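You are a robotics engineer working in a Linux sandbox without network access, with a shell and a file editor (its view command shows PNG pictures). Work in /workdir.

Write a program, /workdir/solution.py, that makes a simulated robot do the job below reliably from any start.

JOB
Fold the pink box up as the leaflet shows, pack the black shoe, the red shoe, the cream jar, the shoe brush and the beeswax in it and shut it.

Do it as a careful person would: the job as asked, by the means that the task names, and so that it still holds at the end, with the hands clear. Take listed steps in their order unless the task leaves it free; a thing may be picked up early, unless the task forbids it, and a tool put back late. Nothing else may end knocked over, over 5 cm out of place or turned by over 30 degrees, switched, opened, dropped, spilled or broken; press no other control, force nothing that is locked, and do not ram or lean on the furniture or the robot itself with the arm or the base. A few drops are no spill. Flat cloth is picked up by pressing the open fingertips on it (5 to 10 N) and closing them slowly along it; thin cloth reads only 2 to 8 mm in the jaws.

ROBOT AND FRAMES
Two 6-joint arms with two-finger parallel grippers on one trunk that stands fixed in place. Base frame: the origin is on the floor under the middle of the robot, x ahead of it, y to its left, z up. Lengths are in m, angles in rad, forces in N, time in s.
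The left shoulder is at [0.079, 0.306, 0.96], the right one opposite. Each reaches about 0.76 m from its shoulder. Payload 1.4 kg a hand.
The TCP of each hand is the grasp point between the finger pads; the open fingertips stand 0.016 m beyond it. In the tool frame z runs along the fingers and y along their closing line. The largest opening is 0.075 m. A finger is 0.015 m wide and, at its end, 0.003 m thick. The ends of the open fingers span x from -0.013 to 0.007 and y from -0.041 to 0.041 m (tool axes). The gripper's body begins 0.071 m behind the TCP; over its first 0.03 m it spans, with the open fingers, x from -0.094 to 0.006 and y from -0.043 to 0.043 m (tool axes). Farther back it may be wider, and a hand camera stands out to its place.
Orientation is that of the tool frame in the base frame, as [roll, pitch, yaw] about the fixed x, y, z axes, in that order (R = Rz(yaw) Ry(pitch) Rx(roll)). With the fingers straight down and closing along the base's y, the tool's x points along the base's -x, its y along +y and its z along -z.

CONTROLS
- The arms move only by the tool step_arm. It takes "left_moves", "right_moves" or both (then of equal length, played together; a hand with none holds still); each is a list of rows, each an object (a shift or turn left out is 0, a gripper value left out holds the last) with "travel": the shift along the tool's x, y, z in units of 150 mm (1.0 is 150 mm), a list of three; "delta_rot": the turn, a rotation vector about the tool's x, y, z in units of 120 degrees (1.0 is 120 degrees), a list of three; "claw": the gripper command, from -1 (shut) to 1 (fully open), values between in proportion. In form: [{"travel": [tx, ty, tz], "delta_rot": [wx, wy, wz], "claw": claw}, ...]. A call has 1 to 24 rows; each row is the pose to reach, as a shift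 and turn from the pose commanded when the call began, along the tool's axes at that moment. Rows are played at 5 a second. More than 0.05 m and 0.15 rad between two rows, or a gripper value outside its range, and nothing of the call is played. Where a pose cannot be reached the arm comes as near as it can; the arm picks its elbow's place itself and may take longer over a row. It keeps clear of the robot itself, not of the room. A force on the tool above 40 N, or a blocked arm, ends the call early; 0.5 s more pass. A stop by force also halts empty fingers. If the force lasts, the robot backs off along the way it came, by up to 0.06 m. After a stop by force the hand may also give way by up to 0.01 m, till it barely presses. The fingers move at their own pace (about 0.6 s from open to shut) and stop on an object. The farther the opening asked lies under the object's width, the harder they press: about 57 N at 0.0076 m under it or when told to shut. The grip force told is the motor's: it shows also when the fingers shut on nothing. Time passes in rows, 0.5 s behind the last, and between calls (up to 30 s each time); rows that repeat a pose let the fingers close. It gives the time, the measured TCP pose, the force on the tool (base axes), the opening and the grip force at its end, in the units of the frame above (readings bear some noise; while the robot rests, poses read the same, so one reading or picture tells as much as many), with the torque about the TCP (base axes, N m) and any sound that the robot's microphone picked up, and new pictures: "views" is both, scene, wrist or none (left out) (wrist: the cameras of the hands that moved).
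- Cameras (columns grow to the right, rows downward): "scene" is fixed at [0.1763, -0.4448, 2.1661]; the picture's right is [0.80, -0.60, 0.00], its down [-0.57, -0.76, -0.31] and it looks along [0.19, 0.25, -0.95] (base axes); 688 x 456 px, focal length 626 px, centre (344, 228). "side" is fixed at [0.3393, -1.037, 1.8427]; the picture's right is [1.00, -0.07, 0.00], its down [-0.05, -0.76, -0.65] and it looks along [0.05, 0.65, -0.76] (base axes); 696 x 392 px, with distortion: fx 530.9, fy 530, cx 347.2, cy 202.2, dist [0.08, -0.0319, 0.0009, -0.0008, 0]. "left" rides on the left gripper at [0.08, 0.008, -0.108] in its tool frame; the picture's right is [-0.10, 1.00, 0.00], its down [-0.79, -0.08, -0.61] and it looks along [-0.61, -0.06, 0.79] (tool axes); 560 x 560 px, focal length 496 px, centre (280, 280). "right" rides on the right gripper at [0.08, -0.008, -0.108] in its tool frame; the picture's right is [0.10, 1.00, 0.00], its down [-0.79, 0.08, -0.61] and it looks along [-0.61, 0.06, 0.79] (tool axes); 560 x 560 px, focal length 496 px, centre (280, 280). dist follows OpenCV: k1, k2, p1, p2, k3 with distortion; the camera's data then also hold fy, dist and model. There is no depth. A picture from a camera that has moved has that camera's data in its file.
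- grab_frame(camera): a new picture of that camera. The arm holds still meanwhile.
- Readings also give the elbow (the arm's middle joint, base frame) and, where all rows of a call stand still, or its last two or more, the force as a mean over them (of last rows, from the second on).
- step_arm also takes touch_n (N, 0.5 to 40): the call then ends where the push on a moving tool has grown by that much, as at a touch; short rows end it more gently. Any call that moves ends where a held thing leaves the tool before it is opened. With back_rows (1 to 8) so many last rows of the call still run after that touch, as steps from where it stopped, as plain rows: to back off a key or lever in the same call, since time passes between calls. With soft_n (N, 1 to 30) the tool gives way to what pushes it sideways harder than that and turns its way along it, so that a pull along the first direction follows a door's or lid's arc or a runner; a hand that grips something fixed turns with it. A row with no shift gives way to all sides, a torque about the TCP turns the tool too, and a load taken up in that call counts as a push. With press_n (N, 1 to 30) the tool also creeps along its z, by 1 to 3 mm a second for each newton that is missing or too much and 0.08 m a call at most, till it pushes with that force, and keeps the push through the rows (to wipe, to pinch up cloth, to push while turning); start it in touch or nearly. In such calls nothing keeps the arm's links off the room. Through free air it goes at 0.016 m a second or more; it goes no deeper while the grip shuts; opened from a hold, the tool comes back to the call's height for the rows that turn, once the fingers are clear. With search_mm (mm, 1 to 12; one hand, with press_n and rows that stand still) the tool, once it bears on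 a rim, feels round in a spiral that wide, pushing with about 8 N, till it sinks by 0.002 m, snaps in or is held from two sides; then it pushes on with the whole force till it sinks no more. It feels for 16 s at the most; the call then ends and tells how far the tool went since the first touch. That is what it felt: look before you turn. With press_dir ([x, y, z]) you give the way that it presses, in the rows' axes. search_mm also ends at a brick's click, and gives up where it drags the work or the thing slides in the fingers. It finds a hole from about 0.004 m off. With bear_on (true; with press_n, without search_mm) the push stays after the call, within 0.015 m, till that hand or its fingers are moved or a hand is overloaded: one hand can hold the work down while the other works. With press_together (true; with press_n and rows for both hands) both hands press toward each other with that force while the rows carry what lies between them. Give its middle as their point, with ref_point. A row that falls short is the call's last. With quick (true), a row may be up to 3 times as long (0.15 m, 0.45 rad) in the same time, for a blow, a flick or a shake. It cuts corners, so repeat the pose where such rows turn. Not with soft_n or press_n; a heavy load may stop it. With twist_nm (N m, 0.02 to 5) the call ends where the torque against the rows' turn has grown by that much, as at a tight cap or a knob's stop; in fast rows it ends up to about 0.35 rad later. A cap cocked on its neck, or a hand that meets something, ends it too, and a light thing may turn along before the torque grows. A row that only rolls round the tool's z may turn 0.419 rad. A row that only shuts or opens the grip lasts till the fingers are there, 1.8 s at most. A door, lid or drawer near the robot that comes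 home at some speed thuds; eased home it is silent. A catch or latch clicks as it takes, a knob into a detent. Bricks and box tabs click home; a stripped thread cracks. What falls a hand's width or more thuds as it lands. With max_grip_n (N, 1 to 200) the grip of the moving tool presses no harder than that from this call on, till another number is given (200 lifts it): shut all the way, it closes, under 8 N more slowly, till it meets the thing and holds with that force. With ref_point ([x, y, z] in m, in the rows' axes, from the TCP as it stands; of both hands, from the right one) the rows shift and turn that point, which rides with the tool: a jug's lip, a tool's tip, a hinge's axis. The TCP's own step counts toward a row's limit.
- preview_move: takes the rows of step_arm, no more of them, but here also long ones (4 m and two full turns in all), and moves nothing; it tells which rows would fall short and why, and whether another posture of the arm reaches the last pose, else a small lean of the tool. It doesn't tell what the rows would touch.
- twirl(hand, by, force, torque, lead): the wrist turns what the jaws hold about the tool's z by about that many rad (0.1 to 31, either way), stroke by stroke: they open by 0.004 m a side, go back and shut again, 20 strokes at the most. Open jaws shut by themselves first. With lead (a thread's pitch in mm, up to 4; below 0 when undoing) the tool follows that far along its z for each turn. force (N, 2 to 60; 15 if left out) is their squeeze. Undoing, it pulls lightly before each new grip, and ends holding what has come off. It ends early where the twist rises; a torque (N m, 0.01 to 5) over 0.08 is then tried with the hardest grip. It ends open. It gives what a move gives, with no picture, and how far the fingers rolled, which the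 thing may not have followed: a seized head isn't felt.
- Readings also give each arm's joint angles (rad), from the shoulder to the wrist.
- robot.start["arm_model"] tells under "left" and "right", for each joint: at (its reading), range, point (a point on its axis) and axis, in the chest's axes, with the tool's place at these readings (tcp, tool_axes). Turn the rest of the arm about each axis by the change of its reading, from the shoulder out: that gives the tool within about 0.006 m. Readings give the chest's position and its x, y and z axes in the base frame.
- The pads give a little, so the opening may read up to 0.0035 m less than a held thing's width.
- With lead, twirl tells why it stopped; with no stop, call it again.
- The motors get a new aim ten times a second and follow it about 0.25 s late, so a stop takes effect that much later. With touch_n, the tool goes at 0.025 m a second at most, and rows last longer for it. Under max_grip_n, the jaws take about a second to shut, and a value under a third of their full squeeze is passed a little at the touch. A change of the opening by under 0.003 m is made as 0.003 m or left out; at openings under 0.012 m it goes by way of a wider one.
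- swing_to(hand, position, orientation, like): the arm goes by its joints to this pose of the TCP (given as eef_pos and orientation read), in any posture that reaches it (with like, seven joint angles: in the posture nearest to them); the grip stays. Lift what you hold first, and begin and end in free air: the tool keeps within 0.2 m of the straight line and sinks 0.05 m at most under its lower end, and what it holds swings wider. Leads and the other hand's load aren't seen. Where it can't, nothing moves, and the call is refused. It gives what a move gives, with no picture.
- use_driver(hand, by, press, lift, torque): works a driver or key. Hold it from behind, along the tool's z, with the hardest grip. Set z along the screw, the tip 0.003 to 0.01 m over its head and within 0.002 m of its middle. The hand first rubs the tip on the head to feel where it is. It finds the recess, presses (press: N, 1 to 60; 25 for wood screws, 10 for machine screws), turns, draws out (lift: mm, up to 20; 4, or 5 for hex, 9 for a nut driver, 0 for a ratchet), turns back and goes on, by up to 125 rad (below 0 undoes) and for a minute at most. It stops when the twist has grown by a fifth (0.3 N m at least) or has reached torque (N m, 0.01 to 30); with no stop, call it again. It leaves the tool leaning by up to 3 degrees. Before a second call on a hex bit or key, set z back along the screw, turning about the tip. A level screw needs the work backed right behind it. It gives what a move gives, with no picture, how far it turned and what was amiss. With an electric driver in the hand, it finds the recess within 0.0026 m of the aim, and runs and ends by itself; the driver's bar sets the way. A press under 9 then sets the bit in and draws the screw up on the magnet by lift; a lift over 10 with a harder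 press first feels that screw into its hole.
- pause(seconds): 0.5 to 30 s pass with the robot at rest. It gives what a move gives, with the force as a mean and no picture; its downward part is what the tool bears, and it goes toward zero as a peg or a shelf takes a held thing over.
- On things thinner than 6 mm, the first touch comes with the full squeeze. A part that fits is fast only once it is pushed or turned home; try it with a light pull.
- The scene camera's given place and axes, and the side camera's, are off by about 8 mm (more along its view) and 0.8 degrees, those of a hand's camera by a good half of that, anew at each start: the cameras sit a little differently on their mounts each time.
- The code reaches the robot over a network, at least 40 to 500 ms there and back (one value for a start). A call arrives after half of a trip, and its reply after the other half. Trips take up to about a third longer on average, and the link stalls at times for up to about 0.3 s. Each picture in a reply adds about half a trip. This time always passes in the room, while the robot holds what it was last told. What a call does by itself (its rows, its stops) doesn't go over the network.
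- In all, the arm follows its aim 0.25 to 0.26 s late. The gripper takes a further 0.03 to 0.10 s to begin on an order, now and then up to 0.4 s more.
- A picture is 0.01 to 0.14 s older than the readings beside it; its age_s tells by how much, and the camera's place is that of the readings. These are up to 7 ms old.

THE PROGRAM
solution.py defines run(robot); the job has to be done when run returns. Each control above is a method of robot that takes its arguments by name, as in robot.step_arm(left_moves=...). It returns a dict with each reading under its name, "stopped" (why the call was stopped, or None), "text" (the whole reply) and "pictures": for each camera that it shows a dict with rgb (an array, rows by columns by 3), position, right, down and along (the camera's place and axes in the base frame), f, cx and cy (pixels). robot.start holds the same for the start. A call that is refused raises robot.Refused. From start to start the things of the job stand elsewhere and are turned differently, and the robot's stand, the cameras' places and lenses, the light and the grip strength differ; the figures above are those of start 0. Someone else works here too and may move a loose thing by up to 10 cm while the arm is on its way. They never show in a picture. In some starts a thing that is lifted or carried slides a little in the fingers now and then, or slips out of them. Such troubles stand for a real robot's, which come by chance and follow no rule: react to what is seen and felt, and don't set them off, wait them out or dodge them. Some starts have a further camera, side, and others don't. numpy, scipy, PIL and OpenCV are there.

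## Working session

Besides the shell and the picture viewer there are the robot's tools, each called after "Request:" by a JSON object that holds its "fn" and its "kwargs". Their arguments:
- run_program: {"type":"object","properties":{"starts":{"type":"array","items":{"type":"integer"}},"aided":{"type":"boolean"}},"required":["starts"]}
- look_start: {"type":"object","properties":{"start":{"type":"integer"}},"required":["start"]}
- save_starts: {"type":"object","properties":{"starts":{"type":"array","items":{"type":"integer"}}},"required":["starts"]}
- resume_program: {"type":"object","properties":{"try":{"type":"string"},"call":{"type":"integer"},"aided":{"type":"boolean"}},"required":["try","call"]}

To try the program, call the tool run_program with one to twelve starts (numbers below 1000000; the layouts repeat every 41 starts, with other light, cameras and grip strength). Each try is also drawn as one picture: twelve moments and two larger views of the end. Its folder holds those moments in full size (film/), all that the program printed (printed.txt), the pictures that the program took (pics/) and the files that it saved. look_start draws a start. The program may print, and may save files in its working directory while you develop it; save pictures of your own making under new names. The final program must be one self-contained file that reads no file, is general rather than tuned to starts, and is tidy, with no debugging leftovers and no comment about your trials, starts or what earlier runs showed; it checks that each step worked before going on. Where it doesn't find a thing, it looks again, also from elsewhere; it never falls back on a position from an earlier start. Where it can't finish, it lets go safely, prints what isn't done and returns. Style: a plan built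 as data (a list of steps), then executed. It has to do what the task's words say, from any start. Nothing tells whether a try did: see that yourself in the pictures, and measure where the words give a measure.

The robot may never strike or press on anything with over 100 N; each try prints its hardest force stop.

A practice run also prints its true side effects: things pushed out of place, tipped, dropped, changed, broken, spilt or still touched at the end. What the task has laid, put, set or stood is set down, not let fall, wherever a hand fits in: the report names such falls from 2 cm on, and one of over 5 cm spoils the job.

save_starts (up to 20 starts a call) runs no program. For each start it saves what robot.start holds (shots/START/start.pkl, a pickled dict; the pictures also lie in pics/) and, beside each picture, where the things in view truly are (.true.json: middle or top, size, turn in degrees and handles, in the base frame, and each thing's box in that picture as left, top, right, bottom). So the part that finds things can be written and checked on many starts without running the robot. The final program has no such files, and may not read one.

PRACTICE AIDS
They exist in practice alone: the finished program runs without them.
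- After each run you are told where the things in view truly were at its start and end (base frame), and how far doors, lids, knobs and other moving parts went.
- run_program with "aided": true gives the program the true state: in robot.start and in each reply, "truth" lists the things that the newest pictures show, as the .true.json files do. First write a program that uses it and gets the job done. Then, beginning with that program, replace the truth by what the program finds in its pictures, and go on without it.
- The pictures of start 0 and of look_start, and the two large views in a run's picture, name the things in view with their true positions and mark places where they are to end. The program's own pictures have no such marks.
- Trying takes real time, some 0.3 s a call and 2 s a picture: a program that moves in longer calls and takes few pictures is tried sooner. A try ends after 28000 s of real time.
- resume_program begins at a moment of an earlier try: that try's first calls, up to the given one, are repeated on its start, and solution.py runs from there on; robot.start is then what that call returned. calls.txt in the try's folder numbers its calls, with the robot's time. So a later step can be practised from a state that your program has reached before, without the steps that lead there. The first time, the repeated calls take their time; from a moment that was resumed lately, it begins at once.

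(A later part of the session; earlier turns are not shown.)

```bash
cd /workdir; cat src/j_shut.py; for s in 18 0 22 7 4; do echo "#### $s"; awk '/STAGE [0-9] shut/{f=1} f' runs/099_start$s/log.txt | grep -v "    see" | sed -E 's/\b(S[LR]|F[LRW]|WT|IW)[0-9]+ ?//g' | cut -c1-150 | awk '/Setback/{print; exit} {print}' | tail -32; done
```

```text
# ---------------------------------------------------------------- shutting the lid

class Sweep(Way):
    """The fingers' slanted edges raise the lid and hook over its rim; then their tips press it down."""

    WALL, LID, TORQUE, GAP = 41.1, 128.1, 240.0, 50.0
    RAMP, HOOK = np.array([-24.0, 0, -8]), np.array([-45.0, 0, -31])

    def __init__(self, angles, phase):
        self.frame, self.rest, self.phase = crease_frame(angles, "back wall"), angles["back wall"] + angles["lid"], phase
        self.reach = 54.0

    def at(self, spot, x, z, lean, force):
        return Pose(self.frame @ shift(x, 0, z) @ ry(lean) @ rz(180) @ DOWN @ shift(*-spot), self.GAP,
                    self.frame[:3, :3] @ (force[0], 0, force[1]), spot)

    def behind(self, angle):
        """The lid and the back wall rise as one."""
        radius, spot = self.WALL + self.LID + 1, self.RAMP + (self.HOOK - self.RAMP) * np.clip((angle - 72) / 24, 0, 1)
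        need = self.TORQUE / radius * np.clip((angle - self.rest) / 25, 0, 1)
        return self.at(spot, radius * cos(angle), radius * sin(angle), np.clip(95 - angle, 0, 45), (-need * sin(angle), need * cos(angle)))

    def hooked(self, slope):
        """Pushing down the lid keeps the box from sliding."""
        need, along = self.TORQUE / self.LID, np.interp(slope, (50, 75), (2, 5))
        force = along * cos(slope) - need * sin(slope), -along * sin(slope) - need * cos(slope)
        return self.at(self.HOOK, -(self.LID + 1) * cos(slope), self.WALL + (self.LID + 1) * sin(slope), np.interp(slope, (38, 56), (-12, 0)), force)

    def on_lid(self, slope, lean=45, back=-0.3, down=4.5):
        off = CARD / 2 + FINGER_END * abs(sin(lean - slope))
        x, z = off * sin(slope) - self.reach * cos(slope), self.WALL + self.reach * sin(slope) + off * cos(slope)
        return self.at(np.array([0, 0, TIP]), x, z, lean, (back, -down))

    def feel_lid(self, lean=45):
        """The lid's slope, and how far along it the fingertips stand. They sink in a little as they press."""
        x, _, z = apply(inverse(self.frame) @ self.arm.tool(), (0, 0, TIP)) - (0, 0, self.WALL)
        off = CARD / 2 + FINGER_END * abs(sin(lean - bearing(-x, z))) - 0.19 * length(self.arm.push())
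        return bearing(-x, z) - bearing(np.hypot(x, z), off), np.hypot(x, z)

    def outline(self):
        start = self.behind(self.rest - 10)
        return [[Pose(shift(z=60) @ start.tool, self.GAP), start, self.behind(70), self.behind(98), self.hooked(78)],
                [self.hooked(56), self.hooked(36), self.on_lid(31, -12), self.on_lid(28, 15), self.on_lid(0, 0, 0, 13)],
                [self.on_lid(26), self.on_lid(8, 45, -4.5, 12)]][self.phase]


class Shoehorn(Finger):
    """A fingertip folds the lid's flap in and goes down with it, till its edge is behind the front wall."""

    DEPTH, RADIUS, LOWEST = 138.1, 24.0, 46.0

    def tip(self, x, z, push=0.0):
        return self.at(x + 2.7, z, 20, 60.0, (-push, 0), inner=True)

    def on_flap(self, slope, flap, push=0.0, off=0.0):
        """On the flap's face, or so far before it, with the lid at a slope and the flap at an angle to the lid."""
        x = Sweep.LID * cos(slope) + self.RADIUS * cos(flap - slope) + CARD / 2 * sin(flap - slope) - self.DEPTH
        z = Sweep.WALL + Sweep.LID * sin(slope) - self.RADIUS * sin(flap - slope) + CARD / 2 * cos(flap - slope)
        return self.tip(x + off, max(z, self.LOWEST), push)

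    def outline(self):
        return [self.tip(32, 95), self.on_flap(24, 67, off=18), self.on_flap(22, 90, 3), self.on_flap(13, 106, 6)]


def shut_ways(angles, _):
    walls, frame = surface(angles, family("back wall") + FRONT), crease_frame(angles, "front wall")
    horns = [Shoehorn(frame, sense, pitch) for sense in (1, -1) for pitch in (-30, -20, -10, 0, 10, 20)]
    helps = (Ways(front_pinches(-100, -70, 70, 100), surface({**angles, "back wall": 90, "lid": 12}, FRONT)), None,
             Ways(horns, surface({**angles, "back wall": 90, "lid": 77}, FRONT + ["lid flap"])))
    return [(Ways([Sweep(angles, phase)], walls), help) for phase, help in enumerate(helps)]


def lower_lid(cell, sweep, pinch):
    """Bring the lid up and over till its flap hangs just above the front wall."""
    arm, (top, start) = sweep.arm, sweep.outline()[:2]
    arm.move(top, top, top.toward(start, 0.5))
    arm.settle(1.5)
    arm.move(start, step=12)
    arm.move(*[sweep.behind(angle) for angle in np.linspace(sweep.rest - 6, 98, 18)], sweep.hooked(80), step=10)
    show("hooked", sweep)
    expect(sweep.arm.push()[2] < -2.5, "the fingers did not hook over the lid's rim")
    cell.world.set_angle("back wall", 90, 1)
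    cell.world.set_angle("lid", 12, 3)
    let_go(pinch)
    park(cell, pinch.arm.hand)
    arm.move(*[sweep.hooked(slope) for slope in (74, 68, 62, 56, 52, 48, 44, 40, 36)], step=6)
    show(36, sweep)
    arm.move(*[sweep.on_lid(*stage) for stage in ((33, -12), (31, -12), (29, 0), (28, 15), (27, 30), (26, 45))], step=6)
    show(26, sweep)
    cell.world.set_angle("lid", 64, 3)


def steer_flap_in(cell, sweep, horn, higher):
    """One hand presses the lid down while the other holds its flap in; the first leans against that push."""
    def both(slope, flap, push, down=None):
        down = down or 4.5 + 0.7 * push
        cell.move({sweep.arm: [sweep.on_lid(slope - 0.3 * (down - 9) * (down > 9), 45, -0.3 - max(0.75 * push, 0.38 * down - 1), down)],
                   horn.arm: [horn.on_flap(slope + higher, flap, push)]}, step=4, turn=3)
        show(("A", slope, "%.1f" % sweep.feel_lid()[0]), sweep); show("   B", horn)  #D

    slope, sweep.reach = sweep.feel_lid()
    slope = np.clip(slope, 18, 30)
    horn.arm.move(horn.on_flap(slope + higher, 67, off=18))
    horn.arm.settle()
    horn.arm.move(horn.on_flap(slope + higher, 67, off=3), step=8)
    for share, flap, push in ((0.25, 80, 2), (0.6, 95, 3.6)):
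        both(slope + (20 - slope) * share, flap, push)
    for push in (5.2, 6.5, 8, 9.5):
        both(20, 110, push)
        if horn.place()[0] < -9:
            break
    for slope in (17, 14, 12):
        both(slope, 93 + slope, push)
    for down in (11, 14, 17, 20, 23):
        if sweep.feel_lid()[0] < 9 or horn.place()[0] > -2:
            break
        both(8, 98, 4.5, down)
    inside = sweep.feel_lid()[0] < 10.5 and horn.place()[0] < -2
    cell.move({sweep.arm: [sweep.on_lid(6, 45, -1, 9) if inside else sweep.on_lid(14)], horn.arm: [horn.tip(15, 53)]}, step=4, turn=3)
    horn.arm.move(horn.tip(32, 75))
    return inside


def tuck_flap(cell, sweep, horn):
    """The lid would spring open if it were let go, so it stays under the fingers till its flap is in."""
    travel(horn.arm, horn.outline()[0])
    cell.world.set_angle("lid", 90 - sweep.feel_lid()[0], 3)
    with contextlib.suppress(Stuck):
        check_box(cell, [horn.arm.hand], sweep, horn)
    print("  lid felt", sweep.feel_lid(), believed(cell.world), truebox())  #D
    for higher in (0, -2.5, 2.5, 0):
        if steer_flap_in(cell, sweep, horn, higher):
            break
        sweep.arm.move(sweep.on_lid(25, 45, -1.5, 3), step=4)
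    else:
        raise Stuck("the lid's flap would not go in")
    park(cell, horn.arm.hand)
    sweep.arm.move(sweep.on_lid(4, 20, 0, 12), sweep.on_lid(0, 0, 0, 13), sweep.on_lid(0, 0, 0, 13), step=4)
    show("home", sweep)
    sweep.arm.move(sweep.on_lid(0, 0, 0, 0.1), step=5)
    sweep.arm.move(Pose(shift(z=50) @ sweep.arm.goal.tool), step=8)


def shut_lid(cell, _, sweep, pinch, *later):
    world, before, horn = cell.world, cell.world.box(), later[-1]
    take_places(cell, sweep, pinch)
    horn.follow(before, world.box())
    likely = {"back wall": 50, "lid": 45}
    try:
        lower_lid(cell, sweep, pinch)
        tuck_flap(cell, sweep, horn)
        likely = {"back wall": 90, "lid": 90}
        world.set_angle("lid flap", 86, 3)
    finally:
        for crease, angle in likely.items():
            world.set_angle(crease, angle, 30)


#### 18
CHECKPOINT 0595 call 595 t1273 cpu54
== station [ 300.   45. -180.] 0.41
== leg [413.  -14.8 157.5] [300.  45. 180.] 8 of 8 left
  check ['left'] True [0.3 0.2]
  601 hold miss [ 1.9 -0.4  3.5] P [ 0.3 -0.  -1. ] g8 BL81 BW30
  survey [304.   44.2 180.3] BL92 BR89 BW25 LID6 WL89 WR85 FLAP70 | 299 43 z741 yaw-180 t0 FLAP68 missing [] bla[4 0] bee[6 1] red[3 2] cre[6 0] sho[6
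== DO lid score 14 at [304.   44.2 180.3] Sweep r{} Pinch l{} Sweep r{} Sweep r{} Shoehorn l{sense-1, along0, pitch0}
  check ['left', 'right'] True [0.8 0.1]
  616 hold miss [-1.  -0.6  0.1] P [0.1 0.1 0. ] g8 BL81 WL84 FLAP68
  check ['right', 'left'] True [1.3 0. ]
  621 hooked miss [ 0.4  0.6 -1.7] P [-0.2  0.7 -4.4] g50 BW91 LID12 WL84 FLAP68
  625 36 miss [-1.1 -5.8  0.3] P [-0.3  0.7 -2.5] g50 BL90 BW91 LID55 WL85 WR86 FLAP68
  626 26 miss [ -2.4 -10.   -6. ] P [-0.1  2.9 -5.1] g50 BL90 BR90 BW91 LID66 WR86 FLAP68
  check ['left'] True [1.1 0.4]
  lid felt (np.float64(25.76397792287387), np.float64(42.45094988713071)) BL92 BR89 BW90 LID67 WL89 WR82 FLAP69 299 44 z741 yaw-179 t0
  634 ('A', np.float64(24.322983442155405), '24.3') miss [-3.  -0.6 -1.7] P [ 0.   1.5 -5.1] g50 BL90 BR90 BW91 LID68 FLAP68
  634    B tip [-8.1 78.7] P [-1.6 -0.  -1.3] g60 BL90 BR90 BW91 LID68 FLAP68
  635 ('A', np.float64(22.305591169149547), '21.4') miss [-4.6 -1.  -2.6] P [ 0.1  2.6 -5.9] g50 BL90 BR90 BW88 LID74 FLAP80
  635    B tip [-10.   69.4] P [-3.7 -0.1 -1.3] g60 BL90 BR90 BW88 LID74 FLAP80
  636 ('A', 20, '18.7') miss [-4.7 -2.7 -3.7] P [-0.   4.2 -7. ] g50 BR89 BW85 LID80 FLAP92
  636    B tip [-13.6  60.4] P [-5.  -0.   0.2] g59 BR89 BW85 LID80 FLAP92
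  637 ('A', 17, '15.8') miss [-4.6 -3.1 -3.6] P [ 0.1  4.5 -7.3] g50 BR89 BW86 LID83 FLAP93
  637    B tip [-12.3  53.5] P [-5.  -0.   0.3] g59 BR89 BW86 LID83 FLAP93
  638 ('A', 14, '13.1') miss [-4.5 -3.2 -3.3] P [ 0.1  4.6 -7.6] g50 BR89 BW86 LID85 FLAP93
  638    B tip [-11.2  46.8] P [-4.7 -0.1  0.6] g60 BR89 BW86 LID85 FLAP93
  639 ('A', 12, '11.3') miss [-4.7 -3.  -3.1] P [ 0.1  4.6 -7.7] g50 BR89 BW87 LID86 FLAP92
  639    B tip [-10.5  44.4] P [-4.4 -0.1  0.9] g60 BR89 BW87 LID86 FLAP92
  640 ('A', 8, '8.2') miss [-4.1 -3.1 -2.4] P [  0.1   4.8 -11.1] g50 BR89 BW88 LID88 FLAP90
  640    B tip [-9.5 44.4] P [-2.5 -0.1  2. ] g60 BR89 BW88 LID88 FLAP90
  645 home miss [-2.3 -2.5 -1.3] P [ -0.3   0.5 -12.5] g50 BL89 BR89 BW88 LID94 WR87 FLAP86
  survey [ 304.    44.6 -179.3] BL92 BR89 BW85 LID89 WL89 WR82 FLAP86 | 299 44 z741 yaw-179 t0  missing [] bla[ 4 -1] bee[6 0] red[2 1] cre[4 0] sho[5
The box is folded, packed and shut.
#### 0
  772    B tip [-22.   56.6] P [-1.8 -0.1 -1.1] g60 BL93 BW91 LID45 FLAP126
  773 ('A', 8, '23.4') miss [-0.8  2.8  8.9] P [  2.7  -8.7 -19.2] g50 BL94 BW91 LID45 FLAP126
  773    B tip [-21.8  56.5] P [-1.8 -0.1 -1.1] g60 BL94 BW91 LID45 FLAP126
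  774 ('A', 8, '23.7') miss [-0.8  2.7  9.3] P [  3.  -10.  -22.4] g50 BL94 BW91 LID45 FLAP126
  774    B tip [-21.5  56.3] P [-1.9 -0.1 -1.1] g60 BL94 BW91 LID45 FLAP126
  775 ('A', 8, '22.7') miss [-1.1  2.2  8.9] P [  3.1 -11.  -25.1] g50 BL96 BW91 LID45 FLAP126
  775    B tip [-21.   56.2] P [-2.  -0.1 -1.2] g60 BL96 BW91 LID45 FLAP126
  776 ('A', 8, '19.3') miss [-2.3  2.4  6.3] P [  2.9 -11.5 -27.1] g50 BL97 BW91 LID45 FLAP126
  776    B tip [-20.8  56. ] P [-2.  -0.1 -1.1] g60 BL97 BW91 LID45 FLAP126
  786 ('A', np.float64(23.11033207284934), '23.2') miss [-1.4  2.4 -2.5] P [ 0.1 -2.1 -5.3] g50 BL92 BR92 BW91 LID38 FLAP82
  786    B tip [-7. 80.] P [-1.8 -0.2 -1.5] g60 BL92 BR92 BW91 LID38 FLAP82
  787 ('A', np.float64(21.658843772186312), '23.8') miss [-1.5  2.9 -1.4] P [ 0.6 -3.7 -7.2] g50 BL92 BW91 LID37 FLAP102
  787    B tip [-16.1  72. ] P [-2.4  0.1 -0.8] g60 BL92 BW91 LID37 FLAP102
  788 ('A', 20, '24.9') miss [-1.7  3.7  0. ] P [ 1.3 -5.7 -9.3] g50 BL92 BW91 LID36 FLAP118
  788    B tip [-25.7  69.3] P [-3.  -0.3 -0.7] g60 BL92 BW91 LID36 FLAP118
  789 ('A', 17, '22.9') miss [-1.7  2.8  1.4] P [ 1.4 -6.  -9.7] g50 BL92 BW91 LID39 FLAP126
  789    B tip [-25.3  62. ] P [-2.9 -0.  -0.6] g60 BL92 BW91 LID39 FLAP126
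  790 ('A', 14, '20.0') miss [-1.2  2.   1.8] P [ 1.5 -5.8 -9.8] g50 BL92 BW91 LID44 FLAP131
  790    B tip [-23.1  54.4] P [-2.7 -0.1 -0.4] g60 BL92 BW91 LID44 FLAP131
  791 ('A', 12, '19.8') miss [-1.3  2.3  3.1] P [  1.8  -6.3 -10.5] g50 BL92 BW91 LID44 FLAP131
  791    B tip [-23.   54.1] P [-2.9  0.  -0.7] g60 BL92 BW91 LID44 FLAP131
  792 ('A', 8, '19.4') miss [-1.3  3.   5.7] P [  2.2  -7.  -14.8] g50 BL92 BW91 LID45 FLAP126
  792    B tip [-18.6  52.1] P [-2.2 -0.1 -0.4] g60 BL92 BW91 LID45 FLAP126
  793 ('A', 8, '19.4') miss [-1.3  3.   5.9] P [  2.2  -8.  -17.8] g50 BL92 BW91 LID45 FLAP126
  793    B tip [-18.4  52.2] P [-2.3 -0.1 -0.5] g60 BL92 BW91 LID45 FLAP126
  794 ('A', 8, '19.7') miss [-1.4  2.9  6.3] P [  2.5  -9.2 -21. ] g50 BL92 BW91 LID45 FLAP126
  794    B tip [-18.1  52.1] P [-2.2 -0.2 -0.4] g60 BL92 BW91 LID45 FLAP126
  795 ('A', 8, '19.8') miss [-1.4  2.5  6.8] P [  2.6 -10.4 -24.1] g50 BL94 BW91 LID45 FLAP126
  795    B tip [-17.5  52.1] P [-2.4 -0.1 -0.5] g60 BL94 BW91 LID45 FLAP126
  796 ('A', 8, '15.6') miss [-2.7  2.3  3.7] P [  2.5 -10.7 -25.8] g50 BL95 BW91 LID45 FLAP127
  796    B tip [-17.2  52.3] P [-2.5 -0.2 -0.5] g60 BL95 BW91 LID45 FLAP127
Setback: the lid's flap would not go in
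#### 22
  756    B tip [-20.1  56.1] P [-2.   0.1 -1.5] g60 BR90 BW91 LID45 FLAP128
  757 ('A', 8, '24.3') miss [ 1.8 -2.7 10.8] P [  1.3   9.6 -20.9] g50 BR91 BW91 LID45 FLAP128
  757    B tip [-19.9  55.9] P [-2.1  0.1 -1.5] g60 BR91 BW91 LID45 FLAP128
  758 ('A', 8, '24.2') miss [ 1.6 -2.6 11. ] P [  1.3  10.7 -24. ] g50 BR92 BW91 LID45 FLAP128
  758    B tip [-19.6  55.8] P [-2.2  0.1 -1.5] g60 BR92 BW91 LID45 FLAP128
  759 ('A', 8, '20.4') miss [ 0.7 -3.   7.8] P [  1.1  10.8 -25.6] g50 BR94 BW91 LID45 FLAP129
  759    B tip [-19.4  55.7] P [-2.3  0.1 -1.5] g60 BR94 BW91 LID45 FLAP129
  760 ('A', 8, '20.6') miss [ 0.6 -2.6  8.3] P [  1.1  11.8 -28.7] g50 BR95 BW91 LID45 FLAP129
  760    B tip [-19.2  55.6] P [-2.3  0.1 -1.5] g60 BR95 BW91 LID45 FLAP129
  770 ('A', np.float64(23.616869698616817), '24.9') miss [ 2.  -1.  -0.7] P [-0.3  1.4 -5.6] g50 BL90 BR90 BW91 LID39 FLAP87
  770    B tip [-4.2 75.4] P [-1.9  0.1 -0.8] g60 BL90 BR90 BW91 LID39 FLAP87
  771 ('A', np.float64(21.928997172595636), '25.2') miss [ 1.7 -1.5  0.5] P [-0.1  3.2 -7.6] g50 BR90 BW91 LID39 FLAP105
  771    B tip [-12.   68.7] P [-2.6 -0.2 -0.3] g60 BR90 BW91 LID39 FLAP105
  772 ('A', 20, '25.4') miss [ 1.3 -1.8  2. ] P [ 0.   5.  -9.6] g50 BR90 BW91 LID39 FLAP123
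  772    B tip [-21.4  63.8] P [-2.9 -0.1  0.6] g60 BR90 BW91 LID39 FLAP123
  773 ('A', 17, '24.2') miss [ 1.3 -1.6  3.6] P [  0.3   5.6 -10.5] g50 BR90 BW91 LID41 FLAP129
  773    B tip [-22.1  59.4] P [-2.8  0.   0.2] g60 BR90 BW91 LID41 FLAP129
  774 ('A', 14, '22.3') miss [ 1.5 -1.2  4.7] P [  0.4   5.9 -11. ] g50 BR90 BW91 LID44 FLAP131
  774    B tip [-20.1  54.7] P [-3.2 -0.1 -0.9] g60 BR90 BW91 LID44 FLAP131
  775 ('A', 12, '21.8') miss [ 1.6 -1.3  5.9] P [  0.5   6.3 -11.6] g50 BR90 BW91 LID45 FLAP131
  775    B tip [-19.   52.6] P [-3.3 -0.3 -1.1] g60 BR90 BW91 LID45 FLAP131
  776 ('A', 8, '21.8') miss [ 2.  -2.3  9. ] P [  1.    7.6 -16.7] g50 BR90 BW91 LID45 FLAP130
  776    B tip [-17.8  52.1] P [-1.9 -0.3 -0.4] g60 BR90 BW91 LID45 FLAP130
  777 ('A', 8, '22.2') miss [ 2.2 -2.2  9.7] P [  1.1   8.7 -20. ] g50 BR90 BW91 LID45 FLAP130
  777    B tip [-17.7  52. ] P [-1.8 -0.2 -0.3] g60 BR90 BW91 LID45 FLAP130
  778 ('A', 8, '22.4') miss [ 1.9 -1.9 10.2] P [  1.2  10.1 -23.2] g50 BR91 BW91 LID45 FLAP131
  778    B tip [-17.4  52. ] P [-1.9 -0.2 -0.4] g60 BR91 BW91 LID45 FLAP131
  779 ('A', 8, '19.7') miss [ 1.  -1.9  8.1] P [  1.   10.3 -25.2] g50 BR92 BW91 LID45 FLAP131
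  779    B tip [-17.   51.9] P [-2.1 -0.2 -0.5] g60 BR92 BW91 LID45 FLAP131
  780 ('A', 8, '18.7') miss [ 0.2 -1.8  7.5] P [  0.9  11.2 -28. ] g50 BR94 BW91 LID45 FLAP132
  780    B tip [-16.8  51.8] P [-2.1 -0.2 -0.5] g60 BR94 BW91 LID45 FLAP132
Setback: the lid's flap would not go in
#### 7
  691    B tip [-16.7  66.7] P [ -9.   -0.4 -10.1] g59 BR91 BW91 LID40 FLAP140
  692 ('A', 8, '21.2') miss [ 0.7 -0.8 11.9] P [ -0.5   9.  -20.4] g50 BR91 BW91 LID40 FLAP140
  692    B tip [-16.7  66.5] P [ -9.   -0.4 -10.1] g59 BR91 BW91 LID40 FLAP140
  693 ('A', 8, '21.1') miss [ 0.4 -1.  12.1] P [ -0.8  10.1 -23.6] g50 BR93 BW91 LID40 FLAP140
  693    B tip [-16.5  66.5] P [ -9.1  -0.4 -10.2] g58 BR93 BW91 LID40 FLAP140
  694 ('A', 8, '18.6') miss [-0.3 -1.9  9.5] P [ -1.1  10.5 -25.7] g50 BR94 BW91 LID40 FLAP140
  694    B tip [-16.4  66.4] P [ -9.1  -0.4 -10.1] g58 BR94 BW91 LID40 FLAP140
  695 ('A', 8, '19.0') miss [-0.4 -2.  10.3] P [ -1.3  11.9 -29.2] g50 BR94 BW91 LID40 FLAP140
  695    B tip [-16.2  66.4] P [ -9.1  -0.3 -10.2] g58 BR94 BW91 LID40 FLAP140
  701 ('A', np.float64(20.817469004190706), '21.9') miss [-1.1 -0.2 -0.2] P [-0.4  1.6 -5.8] g50 BR90 BW91 LID34 FLAP104
  701    B tip [ 0.7 65.4] P [-2.3 -0.1 -0.1] g60 BR90 BW91 LID34 FLAP104
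  702 ('A', np.float64(20.43598346890171), '22.3') miss [-1.1 -0.3  0.4] P [-0.6  3.  -7.2] g50 BR90 BW91 LID34 FLAP120
  702    B tip [-7.5 62.4] P [-3.2 -0.1  0.4] g60 BR90 BW91 LID34 FLAP120
  703 ('A', 20, '21.8') miss [-1.1  0.7  0.4] P [-0.9  4.  -8.1] g50 BR90 BW91 LID35 FLAP130
  703    B tip [-11.3  59.5] P [-5.4 -0.2  0.1] g60 BR90 BW91 LID35 FLAP130
  704 ('A', 17, '20.4') miss [-1.4  1.1  2.4] P [-0.8  4.6 -8.9] g50 BR90 BW91 LID38 FLAP136
  704    B tip [-10.7  55.3] P [-6.3 -0.1 -1.4] g60 BR90 BW91 LID38 FLAP136
  705 ('A', 14, '19.4') miss [-0.9  0.8  4.3] P [ -0.7   5.3 -10. ] g50 BR90 BW91 LID40 FLAP138
  705    B tip [-10.3  52.2] P [-6.9 -0.1 -3.2] g59 BR90 BW91 LID40 FLAP138
  706 ('A', 12, '19.0') miss [-1.   0.7  5.9] P [ -0.6   5.9 -10.9] g50 BR90 BW91 LID41 FLAP139
  706    B tip [-9.9 51. ] P [-7.  -0.2 -3.7] g59 BR90 BW91 LID41 FLAP139
  707 ('A', 8, '18.5') miss [-0.6  0.5  9.8] P [ -0.4   7.2 -15.9] g50 BR90 BW91 LID42 FLAP136
  707    B tip [-6.6 49.1] P [-5.5 -0.  -2.5] g59 BR90 BW91 LID42 FLAP136
  708 ('A', 8, '18.7') miss [-0.1  0.3 10.4] P [ -0.7   7.8 -19.1] g50 BR90 BW91 LID43 FLAP137
  708    B tip [-4.7 47.7] P [-5.7  0.  -2.2] g59 BR90 BW91 LID43 FLAP137
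  709 ('A', 8, '17.8') miss [-0.3  0.1  9.8] P [ -0.9   9.  -22. ] g50 BR90 BW91 LID43 FLAP137
  709    B tip [-4.6 47.7] P [-5.8  0.  -2.3] g59 BR90 BW91 LID43 FLAP137
  710 ('A', 8, '16.0') miss [-0.7 -0.5  8. ] P [ -1.2   9.6 -24.4] g50 BR90 BW91 LID43 FLAP137
  710    B tip [-3.9 47.4] P [-5.9  0.1 -2.3] g59 BR90 BW91 LID43 FLAP137
  711 ('A', 8, '16.1') miss [-0.9 -0.1  8.7] P [ -1.4  10.8 -27.6] g50 BR91 BW91 LID44 FLAP137
  711    B tip [-2.9 46.8] P [-6.1  0.2 -2.2] g59 BR91 BW91 LID44 FLAP137
Setback: the lid's flap would not go in
#### 4
  819    B tip [-15.9  52.6] P [-2.8  0.3 -1.6] g60 BL93 BR93 BW91 LID46 FLAP132
  820 ('A', 8, '22.7') miss [ 0.3  1.1 10.7] P [  4.2 -11.7 -22.7] g50 BL94 BR94 BW91 LID46 FLAP132
  820    B tip [-15.7  52.6] P [-2.9  0.3 -1.7] g60 BL94 BR94 BW91 LID46 FLAP132
  821 ('A', 8, '20.3') miss [-0.9  1.1  8.8] P [  4.2 -12.  -24.6] g50 BL97 BR97 BW91 LID45 FLAP133
  821    B tip [-15.5  52.5] P [-2.9  0.3 -1.6] g60 BL97 BR97 BW91 LID45 FLAP133
  822 ('A', 8, '19.3') miss [-0.8  0.6  8.3] P [  4.3 -12.7 -27. ] g50 BL100 BR100 BW91 LID45 FLAP134
  822    B tip [-15.4  52.4] P [-2.9  0.2 -1.6] g60 BL100 BR100 BW91 LID45 FLAP134
  823 ('A', 8, '19.7') miss [-1.6  0.1  9. ] P [  4.6 -14.2 -30.4] g50 BL102 BR102 BW91 LID45 FLAP134
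  823    B tip [-15.   52.2] P [-2.9  0.2 -1.5] g60 BL102 BR102 BW91 LID45 FLAP134
  830 ('A', np.float64(23.68255187796826), '25.5') miss [1.1 0.7 0.1] P [ 0.7 -2.1 -6.2] g50 BL90 BR90 BW90 LID37 FLAP95
  830    B tip [-4.9 75.4] P [-2.  -0.1 -0.7] g60 BL90 BR90 BW90 LID37 FLAP95
  831 ('A', np.float64(21.964027668249738), '25.6') miss [0.9 1.  1.3] P [ 1.2 -4.1 -8.4] g50 BL90 BR90 BW91 LID37 FLAP110
  831    B tip [-11.5  69. ] P [-3.1  0.  -0.7] g60 BL90 BR90 BW91 LID37 FLAP110
  832 ('A', 20, '25.4') miss [0.7 1.  2.6] P [  1.8  -6.2 -10.5] g50 BL90 BR90 BW91 LID37 FLAP129
  832    B tip [-21.1  63.6] P [-3.3  0.1  0.1] g60 BL90 BR90 BW91 LID37 FLAP129
  833 ('A', 17, '22.8') miss [0.9 0.1 3.3] P [  2.   -6.3 -10.6] g50 BL90 BR90 BW91 LID41 FLAP135
  833    B tip [-19.3  57.3] P [-3.5  0.1 -0.2] g60 BL90 BR90 BW91 LID41 FLAP135
  834 ('A', 14, '21.6') miss [ 0.9 -0.2  4.9] P [  2.4  -7.  -11.7] g50 BL90 BR90 BW91 LID43 FLAP136
  834    B tip [-17.5  53.5] P [-4.1  0.2 -1.6] g60 BL90 BR90 BW91 LID43 FLAP136
  835 ('A', 12, '21.3') miss [0.8 0.  6.3] P [  2.7  -8.  -12.8] g50 BL90 BR90 BW91 LID44 FLAP135
  835    B tip [-16.2  52.2] P [-4.2  0.1 -1.9] g60 BL90 BR90 BW91 LID44 FLAP135
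  836 ('A', 8, '20.9') miss [0.7 0.4 9.5] P [  3.5  -9.6 -18.2] g50 BL91 BR92 BW91 LID45 FLAP133
  836    B tip [-13.3  50.4] P [-3.2  0.1 -1.1] g60 BL91 BR92 BW91 LID45 FLAP133
  837 ('A', 8, '21.0') miss [ 0.5 -0.1 10. ] P [  3.9 -10.9 -21.5] g50 BL92 BR92 BW91 LID45 FLAP134
  837    B tip [-13.2  50.3] P [-3.3  0.1 -1. ] g60 BL92 BR92 BW91 LID45 FLAP134
  838 ('A', 8, '21.0') miss [ 0.2 -0.3 10.4] P [  4.2 -12.  -24.6] g50 BL94 BR94 BW91 LID45 FLAP134
  838    B tip [-12.8  50.2] P [-3.3  0.1 -1.1] g60 BL94 BR94 BW91 LID45 FLAP134
  839 ('A', 8, '17.7') miss [-1.1 -0.1  7.4] P [  3.9 -11.8 -26. ] g50 BL95 BR95 BW91 LID45 FLAP134
  839    B tip [-12.2  50.1] P [-3.6  0.1 -1.2] g60 BL95 BR95 BW91 LID45 FLAP134
  840 ('A', 8, '18.0') miss [-1.4 -0.7  8.1] P [  4.3 -13.2 -29.3] g50 BL96 BR96 BW91 LID45 FLAP134
  840    B tip [-11.9  50.1] P [-3.6  0.1 -1.3] g60 BL96 BR96 BW91 LID45 FLAP134
Setback: the lid's flap would not go in
```

View /workdir/runs/099_start18/film.png

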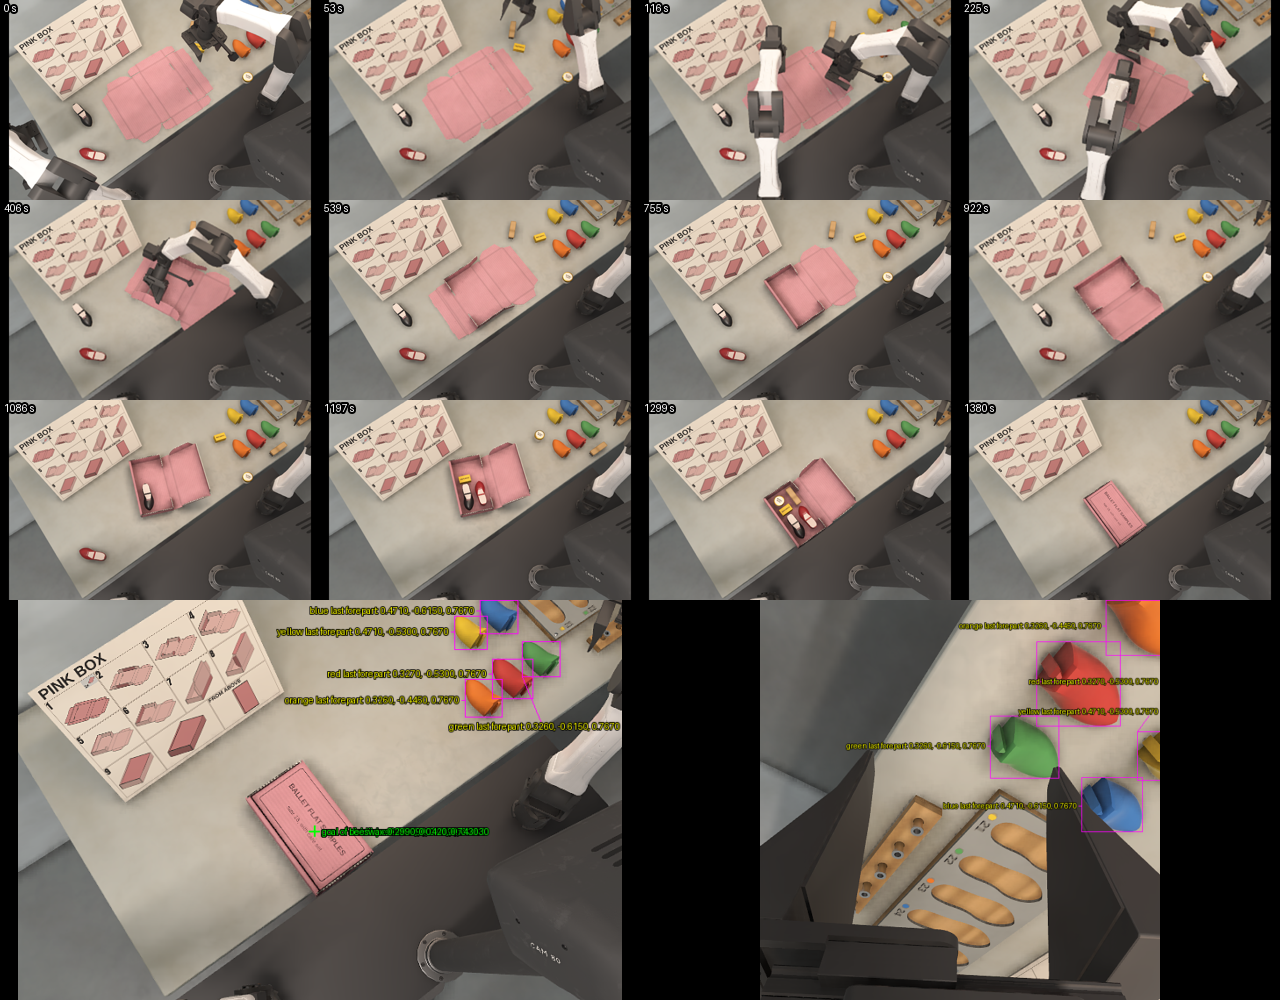

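```bash
cd /workdir && cat src/g_fold.py
```

```text
# ---------------------------------------------------------------- folding

def check_box(cell, hands, *ways):
    """Make sure from close by, else from above, that the box has not been moved, and let the ways follow it."""
    world, before = cell.world, cell.world.box()
    world.doubt_box(2, 0.7)
    seen = any(world.see_box(cell.look(hand)) > 0.6 for hand in hands) or world.see_box(cell.look("scene")) > 0.5
    print("  check", hands, seen, apart(world.box(), before))  #D
    expect(seen and (apart(world.box(), before) < (12, 4)).all(), "the box is not where it was")
    for way in ways:
        way.follow(before, world.box())


def take_hold(hold):
    hold.arm.move(hold.at(45), hold.at(28))
    hold.arm.settle(1.5)
    hold.arm.move(hold.at(8), hold.at(3), hold.at(0), *[hold.at(0, 1)] * 3, step=10)
    show("hold", hold)
    expect(length(hold.miss()) < 12 and hold.arm.gap() > 1, "the hand did not get hold of the box")


def let_go(hold):
    hold.arm.move(*[hold.at(0)] * 3, hold.at(15), hold.at(60), step=15)


def take_places(cell, way, hold=None):
    """Bring the working hand over its place, and let the other one hold the box."""
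    park(cell, OTHER[way.arm.hand])
    travel(way.arm, Pose(way.outline()[0].tool, OPEN))
    if hold:
        travel(hold.arm, hold.at(60))
        check_box(cell, [hold.arm.hand, way.arm.hand], way, hold)
        take_hold(hold)
    check_box(cell, [way.arm.hand] + ([hold.arm.hand] if hold else []), way)


@contextlib.contextmanager
def in_place(cell, way, hold=None):
    take_places(cell, way, hold)
    yield way.arm
    if hold:
        let_go(hold)
    park(cell, OTHER[way.arm.hand])


def swept(angles, name, *stages, without=()):
    """The box's points at all stages of a crease's turn."""
    fixed = set(PANELS) - set(family(name))
    return np.concatenate([surface(angles, without)] + [surface({**angles, name: stage}, fixed) for stage in stages])


class SideStroke(Finger):
    """The outer finger's pad lifts a side wall by its edge."""

    WIDTH, YIELD, FIRM, LEAN, GAP = 41.1, 5.7, 11.0, 4.0, 74.0

    def beside(self, height, force=(0, 0), off=5.0):
        return self.at(self.WIDTH + off, height - CARD / 2, self.LEAN, self.GAP, force)

    def along_arc(self, angle, rest, overlap, most):
        """The pose with the wall at an angle, its edge so far up the pad, and the force that this takes."""
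        need = self.YIELD * np.clip((angle - rest) / (18 + 0.4 * rest), 0, 1)
        inward = min(most, max(need, 2.0) / max(sin(angle), 0.01))
        lift = (need - inward * sin(angle)) / max(cos(angle), 0.3)
        x, z = self.WIDTH * cos(angle) + CARD / 2 * sin(angle), self.WIDTH * sin(angle) - CARD / 2 * cos(angle)
        return self.at(x, z - overlap, self.LEAN, self.GAP, (-inward, lift))

    def outline(self):
        return [self.beside(60), self.along_arc(0, 0, 0, self.FIRM), self.along_arc(24, 0, 0, self.FIRM),
                self.along_arc(45, 5, 3, 8), self.along_arc(70, 5, 3, 8)]


def lift_side_ways(angles, name):
    frame, outward = crease_frame(angles, name), np.sign(CREASE[name][0, 3])
    strokes = [SideStroke(frame, sense, pitch) for sense in (1, -1) for pitch in (-30, -20, -10, 0, 10, 20)]
    holding = holds([(-outward * x, 0) for x in (20, 45, 70)], (-35, -15, 0, 15, 35), (2 * outward, 0, -23))
    return [(Ways(strokes, surface(angles, family(name))), Ways(holding, swept(angles, name, 70)))]


def touch_table(finger, above, down):
    """Set the fingertip on the table, and take the height read there for the table's."""
    finger.arm.move(above)
    finger.arm.settle()
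    finger.arm.move(Pose(down.tool, down.gap, at=down.at), down, step=5)
    if -1.5 < finger.miss()[2] < 5:
        finger.frame = shift(z=finger.miss()[2]) @ finger.frame


def meet_edge(stroke, force):
    """Push the finger against the flap's edge, and take the place where it stops for the edge's. Tells if it does stop."""
    touch_table(stroke, stroke.beside(10), stroke.beside(0, (0, -2)))
    stroke.arm.move(stroke.beside(0, (-3, -3), 0), stroke.beside(0, (-force, -2), 0), step=6)
    if length(stroke.miss()[:2]) > 16:
        return False
    stroke.frame = shift(*np.clip(stroke.miss()[:2], -10, 10)) @ stroke.frame
    stroke.arm.move(stroke.beside(0, (-force, -2), 0), step=6)
    show("anch", stroke)
    return True


def lift_side(cell, name, stroke, hold):
    """A first, short stroke leaves the edge a little off the table, so that the second gets under it."""
    with in_place(cell, stroke, hold) as arm:
        frame = stroke.frame
        cell.world.set_angle(name, 0, 15)
        for angle in range(10, 39, 4) if meet_edge(stroke, stroke.FIRM) else ():
            arm.move(stroke.along_arc(angle, 0, 0, stroke.FIRM), step=3)
            show(angle, stroke)
            if stroke.push()[0] > -6:
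                arm.move(stroke.at(-20, 25, stroke.LEAN, stroke.GAP))
            if stroke.place()[1] > stroke.WIDTH * sin(23) - CARD / 2:
                break
        stroke.frame = frame
        arm.move(stroke.beside(12), step=12)
        if not meet_edge(stroke, 8):
            arm.move(stroke.beside(0))
        arm.move(*[stroke.along_arc(angle, 5, 3, 8) for angle in range(10, 71, 5)], step=3)
        show("up", stroke)
        lifted = stroke.push()[0] < -2.5
        stroke.frame = frame
        arm.move(stroke.at(stroke.place()[0], 35, stroke.LEAN, stroke.GAP), stroke.beside(35), stroke.beside(60), step=10)
        expect(lifted, f"the {name} slipped off the finger")
        cell.world.set_angle(name, 43, 5)


class Clamp(Finger):
    """The jaws take a raised flap from its free edge and turn it round its crease; the table holds the rest flat."""

    RADIUS, PEAK = 18.0, 152.0

    def around(self, angle, inner=0.0, outer=0.0, back=0.0, press=0.0):
        """The tool in line with the flap at an angle, the pads so far to its inner and outer side."""
        radius = self.RADIUS + back
        return self.at(radius * cos(angle) + outer * sin(angle), radius * sin(angle) - outer * cos(angle),
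                       90 - angle, inner + outer, (0, -press))

    def outline(self):
        return [self.around(75, 8, 32, 60), self.around(75, 8, 32), self.around(110), self.around(self.PEAK, press=3)]


def bend_side_ways(angles, name):
    frame = crease_frame(angles, name)
    clamps = [Clamp(frame, sense, pitch) for sense in (1, -1) for pitch in (-40, -30, -20, -10, 0, 10, 20)]
    return [(Ways(clamps, surface(angles, family(name))), None)]


def bend_side(cell, name, clamp):
    with in_place(cell, clamp) as arm:
        arm.move(clamp.around(75, 8, 32, 60), clamp.around(75, 8, 32, 30))
        arm.settle(1.5)
        arm.move(clamp.around(75, 8, 32))
        show("astride", clamp)
        cell.world.set_angle(name, 0, 30)
        arm.move(*[clamp.around(75, 8, outer) for outer in (24, 16, 8)], *[clamp.around(75, half, half) for half in (4, 0, 0, 0)])
        show("clamped", clamp)
        expect(1 < arm.gap() < 7, f"the {name} is not between the jaws")
        arm.move(*[clamp.around(angle, press=3) for angle in np.linspace(80, clamp.PEAK, 12)], turn=7)
        cell.call("pause", seconds=7)
        show("over", clamp)
        arm.move(*[clamp.around(angle) for angle in range(135, 84, -10)])
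        arm.move(*[clamp.around(85, 12, 12)] * 3, clamp.around(85, 12, 12, 60))
        show("rel", clamp)
        for crease in family(name):
            cell.world.set_angle(crease, 85 if crease == name else -13, 4)


def mix(before, after, share):
    return {name: angle + (after[name] - angle) * share for name, angle in before.items()}


class Grip(Way):
    """The jaws take a flap and lead it from where it stands over a peak, and back to where it will rest.

    With no pitch the tool points at the crease, else partly along it. To spare the wrist it may start rolled ahead
    of the flap, which the jaws then bring round as they shut.
    """

    def __init__(self, name, stages, sense, pitch, ahead, spot, play):
        self.name, self.spot, self.pitch, self.sense, self.ahead, self.play = name, spot, pitch, sense, ahead, play
        self.start, self.peak, self.rest = stages
        self.taken = {**self.start, name: self.start[name] + ahead}
        self.turn = rz(pitch) @ pose_of(np.c_[(0, sense, 0), (0, 0, -sense), (-1, 0, 0)])
        self.frame, self.cost = np.eye(4), ahead / 15

    def at(self, angles, play=0.0, back=0.0):
        lead, pivot = max(self.taken[self.name] - angles[self.name], 0), 8 * cos(self.pitch)
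        flap = self.frame @ crease_frame(angles, self.name) @ ry(-angles[self.name]) @ shift(*self.spot)
        return Pose(flap @ shift(pivot) @ ry(-lead) @ shift(-pivot) @ self.turn @ shift(z=-TIP - back), 2 * play + 0.5 * lead)

    def through(self, before, after, count):
        return [self.at(mix(before, after, share)) for share in np.linspace(0, 1, count)]

    def outline(self):
        return [self.at(self.start, self.play, 50), self.at(self.start, self.play), *self.through(self.taken, self.peak, 4),
                self.at(self.rest, 10, 50)]


def grip_ways(angles, name, peak, places, play, touched, holding, held=()):
    """Ways to grip a flap at places given as (pitch, spot), and to hold the box meanwhile."""
    peak = {**angles, **peak}
    rest = {**mix(peak, angles, 0.6), name: 0.635 * (peak[name] - 11)}
    grips = [Grip(name, (angles, peak, rest), sense, pitch, ahead, spot, play)
             for sense in (1, -1) for pitch, spot in places for ahead in (0, 25, 50)]
    stages = [mix(angles, peak, share) for share in (0, 0, 0, 1 / 3, 2 / 3, 1)] + [rest]
    return [(Ways(grips, [surface(stage, touched) for stage in stages]),
             Ways(holding, np.concatenate([surface(stage, held) for stage in stages[2:6]])))]


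def ear_ways(angles, name):
    outward, up = np.sign(CREASE[name][0, 3]), np.sign(crease_frame(angles, name)[2, 1])
    places = [(up * pitch, (33 - 6 * cos(pitch), up)) for pitch in (60, 75, 90, 105, 120)]
    spots = [(-outward * x, y) for x, y in ((65, 0), (80, 175), (0, 200), (70, -125))]
    side = PANELS[name][0]
    return grip_ways({**angles, side: 88}, name, {name: 153}, places, 17, (name, side), holds(spots, (-45, 0, 45, 90), (0, 0, -8)))


def wing_ways(angles, name):
    up = np.sign(CREASE[name][0, 3])
    places = [(up * pitch, (16 + 8 * sin(pitch), up * 18 * sin(pitch))) for pitch in (20, 40, 55, 70, 85)]
    return grip_ways(angles, name, {name: 145, "back wall": min(angles["back wall"], 30)}, places, 13, [name], front_pinches(-75, -40, 0, 40, 75), FRONT)


def flap_ways(angles, name):
    places = [(pitch, (15 + 6 * abs(sin(pitch)), 85 * np.sign(pitch) * (abs(pitch) > 35))) for pitch in range(-75, 76, 15)]
    return grip_ways(angles, name, {name: 118, "back wall": min(angles["back wall"], 20)}, places, 13, [name], front_pinches(-75, -40, 0, 40, 75), FRONT)


def turn_flap(cell, name, grip, hold):
    with in_place(cell, grip, hold) as arm:
        arm.move(*[grip.at(grip.start, grip.play, 50)] * 2, grip.at(grip.start, grip.play, 30))
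        arm.settle(1.5)
        arm.move(*[grip.at(grip.start, play) for play in (grip.play, 9, 4)], *grip.through(grip.start, grip.taken, 5),
                 *[grip.at(grip.taken)] * 3, step=10)
        show("clamped", grip)
        expect(1 < arm.gap() < 7, f"the {name} is not between the jaws")
        arm.move(*grip.through(grip.taken, grip.peak, 12), turn=7)
        cell.call("pause", seconds=5)
        show("over", grip)
        expect(arm.gap() > 1, f"the {name} slipped from the jaws")
        arm.move(*grip.through(grip.peak, grip.rest, 6), *[grip.at(grip.rest, 10)] * 2, grip.at(grip.rest, 10, 50), turn=7)
        show("rel", grip)
        for crease in lineage(name):
            cell.world.set_angle(crease, grip.rest[crease], 5)


class Roll(Finger):
    """The inner fingertip lifts the front wall by the inner wall's edge, pushes it over and presses it down inside."""

    WIDTH, TORQUE, BACK, GAP, LEAN = 87.6, 270.0, 2.7, 55.0, -2.0
    TOP, TOP_WIDTH = 41.1, 6.6

    def tip(self, x, z, force=(0, 0), gap=GAP, lean=LEAN):
        return self.at(x, z, lean, gap, force, inner=True)

    def beside(self, height, force=(0, 0), off=5.0):
        return self.tip(self.WIDTH + self.BACK + off, height - CARD / 2, force)

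    def rising(self, angle, overlap, rest=None, peak=45):
        """The three panels rise as one, their edge so far up the finger's back; rest is where they spring back to."""
        need = np.interp(angle, (0, 22, 40, 85), (0, 300, 310, 220)) / self.WIDTH
        inward = min(8.0, max(need, 2.0) / max(sin(angle), 0.01))
        if rest:
            need *= np.clip((angle - rest) / (peak - rest), 0, 1)
            inward = need / sin(angle)
        lift = (need - inward * sin(angle)) / max(cos(angle), 0.3)
        x, z = self.WIDTH * cos(angle) + CARD / 2 * sin(angle), self.WIDTH * sin(angle) - CARD / 2 * cos(angle)
        return self.tip(x + self.BACK + 0.17 * overlap, z - overlap, (-inward, lift))

    def tipping(self, angle, overlap):
        """The front wall stands against the sides, and the inner wall tips over by an angle."""
        radius = self.WIDTH - self.TOP - overlap
        along, across = np.array([-sin(angle), cos(angle)]), np.array([-cos(angle), -sin(angle)])
        x, z = (self.BACK, self.TOP) + radius * along - CARD / 2 * across
        force = np.interp(angle, (0, 28, 90), (0, 255, 210)) / radius
        ease = np.interp(angle, (45, 80), (0, 1))
        return self.tip(x + 2 * ease, z, (1.3 * ease - force * cos(angle), -force * sin(angle)))

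    def astride(self, gap, z, press=0.0):
        """The jaws lie round the doubled wall."""
        return self.tip(-4.5 - max(gap - 9, 0) / 2, z, (0, -press), gap, 0)

    def outline(self):
        return [self.beside(60), self.rising(0, 0), self.rising(45, 3), self.tipping(28, 8), self.tipping(60, 8),
                self.tip(-30, 31, (1, -10), 42, 0), self.tip(-8, 5, (0, -22), 0, 0)]


def roll_ways(angles, name):
    frame = crease_frame(angles, name)
    rolls = [Roll(frame, sense, pitch) for sense in (1, -1) for pitch in (-30, -20, -10, 0, 10, 20)]
    holding = holds([(x, 45) for x in (-35, 0, 35)], (70, 90, 110), (0, -3, -22))
    return [(Ways(rolls, surface(angles, FRONT)), Ways(holding, swept(angles, name, 90)))]


def raise_front(roll):
    """Each stroke leaves the edge higher, so that the next gets farther under it; the last tips the inner wall over."""
    arm, frame = roll.arm, roll.frame
    meet_edge(roll, 7)
    arm.move(*[roll.rising(angle, 0) for angle in (6, 12, 18, 20, 18, 12, 6)], roll.beside(4, (-2, 0), 0), roll.beside(4), step=4)
    show("rel", roll)
    roll.frame = frame
    meet_edge(roll, 5)
    arm.move(*[roll.rising(angle, 3) for angle in range(5, 46, 5)], step=5)
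    show(45, roll)
    expect(roll.push()[0] < -1.5, "the front wall slipped off the finger")
    arm.move(*[roll.rising(angle, 3, 20) for angle in range(40, 9, -10)], roll.beside(6), step=10)
    arm.move(*[roll.rising(angle, 9, 18, 40) for angle in (*range(12, 61, 4), *range(65, 96, 5))], step=8)
    show(95, roll)
    for last in range(30, 91, 15):
        arm.move(*[roll.tipping(angle, 9) for angle in (last - 10, last - 5, last)], step=5)
        show(("tip", last), roll)
        expect(length(roll.push()) > 3, "the inner wall slipped off the finger")


def latch_front(cell, roll):
    """Press the inner wall down, pinch it home, and push it down under a light grip till its tabs click."""
    arm, clicks = roll.arm, cell.clicks
    for x, z, force in ((-30, 36, 8), (-30, 31, 10), (-28, 25, 10), (-26, 19, 9), (-23, 13, 7), (-23, 13, 10), (-23, 13, 13)):
        arm.move(roll.tip(x, z, (1, -force), 42, 0), step=4)
        show(("down", z), roll)
        if roll.place()[1] < 17:
            break
    for gap in (26, 20, 14):
        arm.move(*[roll.tip(1.5 - gap, 10, (0, 0), gap, 0)] * 2, step=4)
    for grip in (15, 13, 16, 14, 18, 12):
        if arm.gap() > 10:
            arm.move(*[roll.astride(0, 10)] * 6, *[roll.astride(0, 5, 22)] * 4, step=4, max_grip_n=200)
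            show("pinched", roll)
        if cell.clicks < clicks + 2:
            arm.move(*[roll.astride(20, 13)] * 4, step=4)
            arm.move(*[roll.astride(0, 13)] * 8, step=4, max_grip_n=grip)
            arm.move(*[roll.astride(0, 5, 22)] * 4, step=4)
            show(("pushed", grip, arm.reading("grasp_force")), roll)
        if cell.clicks >= clicks + 2:
            break
    arm.move(roll.astride(0, 6), *[roll.astride(28, 8)] * 4, step=4, max_grip_n=200)
    expect(cell.clicks >= clicks + 2, "the inner wall's tabs did not click into their slots")
    arm.move(roll.astride(28, 70))
    show("rel", roll)


def roll_front(cell, name, roll, hold):
    with in_place(cell, roll, hold):
        raise_front(roll)
        latch_front(cell, roll)
        for crease, angle in ((name, 90), ("wall top", 82), ("inner wall", 98)):
            cell.world.set_angle(crease, angle, 0.05)


class LidStroke(Finger):
    """The back of the shut fingers goes under the edge of the lid's flap and raises lid and back wall."""

    WIDTH, TILT, MOST = 201.5, 8.0, 96.0

    def beside(self, height):
        return self.at(self.WIDTH + 12, height, 30, 0.0)

    def under(self, angle, rest=0.0):
        """The edge lies on the fingers' back at an angle; rest is where the lid springs back to."""
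        need, overlap = np.interp(angle, (rest, rest + 26, 100), (0, 260, 220)) / self.WIDTH, 20.0
        lean, slant = np.interp(angle, (20, 80), (30, 10)), max(angle, 35)
        x = self.WIDTH * cos(angle) + 6 - overlap * sin(lean)
        return self.at(x, self.WIDTH * sin(angle) - overlap * cos(lean), lean, 0.0, (-need * cos(90 - slant), need * sin(90 - slant)))

    def outline(self):
        return [self.beside(70), self.beside(3)] + [self.under(angle) for angle in (10, 35, 60, 80, self.MOST)]


def raise_lid_ways(angles, name):
    frame = crease_frame(angles, name)
    strokes = [LidStroke(frame, sense, pitch, along) for sense in (1, -1) for pitch in (-30, -15, 0, 15) for along in (-60, 0, 60)]
    return [(Ways(strokes, surface(angles, family(name))),
             Ways(front_pinches(-60, 0, 60, height=15), swept({**angles, "lid": 22}, name, 20, 45, 70, 86, without=FRONT)))]


def raise_lid(cell, name, stroke, hold):
    """The holding hand tips the box, so that the lid's edge comes off the table."""
    with in_place(cell, stroke, hold) as arm:
        toe = hold.frame @ shift(y=-72.2)
        hold.arm.move(hold.at(0, 1).moved(toe @ rx(stroke.TILT) @ inverse(toe)), turn=2)
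        show("tilt", hold)
        arm.move(*[stroke.beside(70)] * 2, stroke.beside(25))
        arm.settle(1.5)
        arm.move(stroke.beside(3), stroke.under(7), step=8)
        show("under", stroke)
        cell.world.set_angle(name, 0, 30)
        arm.move(*[stroke.under(angle) for angle in range(10, 35, 4)], step=10)
        show(34, stroke)
        expect(stroke.push()[0] < -0.7, "the fingers did not get under the lid")
        hold.arm.move(hold.at(0, 1), turn=2)
        arm.move(*[stroke.under(angle) for angle in np.arange(36, stroke.MOST + 1, 4)], step=16)
        show("top", stroke)
        cell.call("pause", seconds=3)
        arm.move(*[stroke.under(angle, 54) for angle in range(92, 41, -5)], step=20)
        arm.move(Pose(shift(z=50) @ arm.goal.tool))
        show("back", stroke)
        cell.world.set_angle(name, 42, 15)
        cell.world.set_angle("lid", 1, 2)
```

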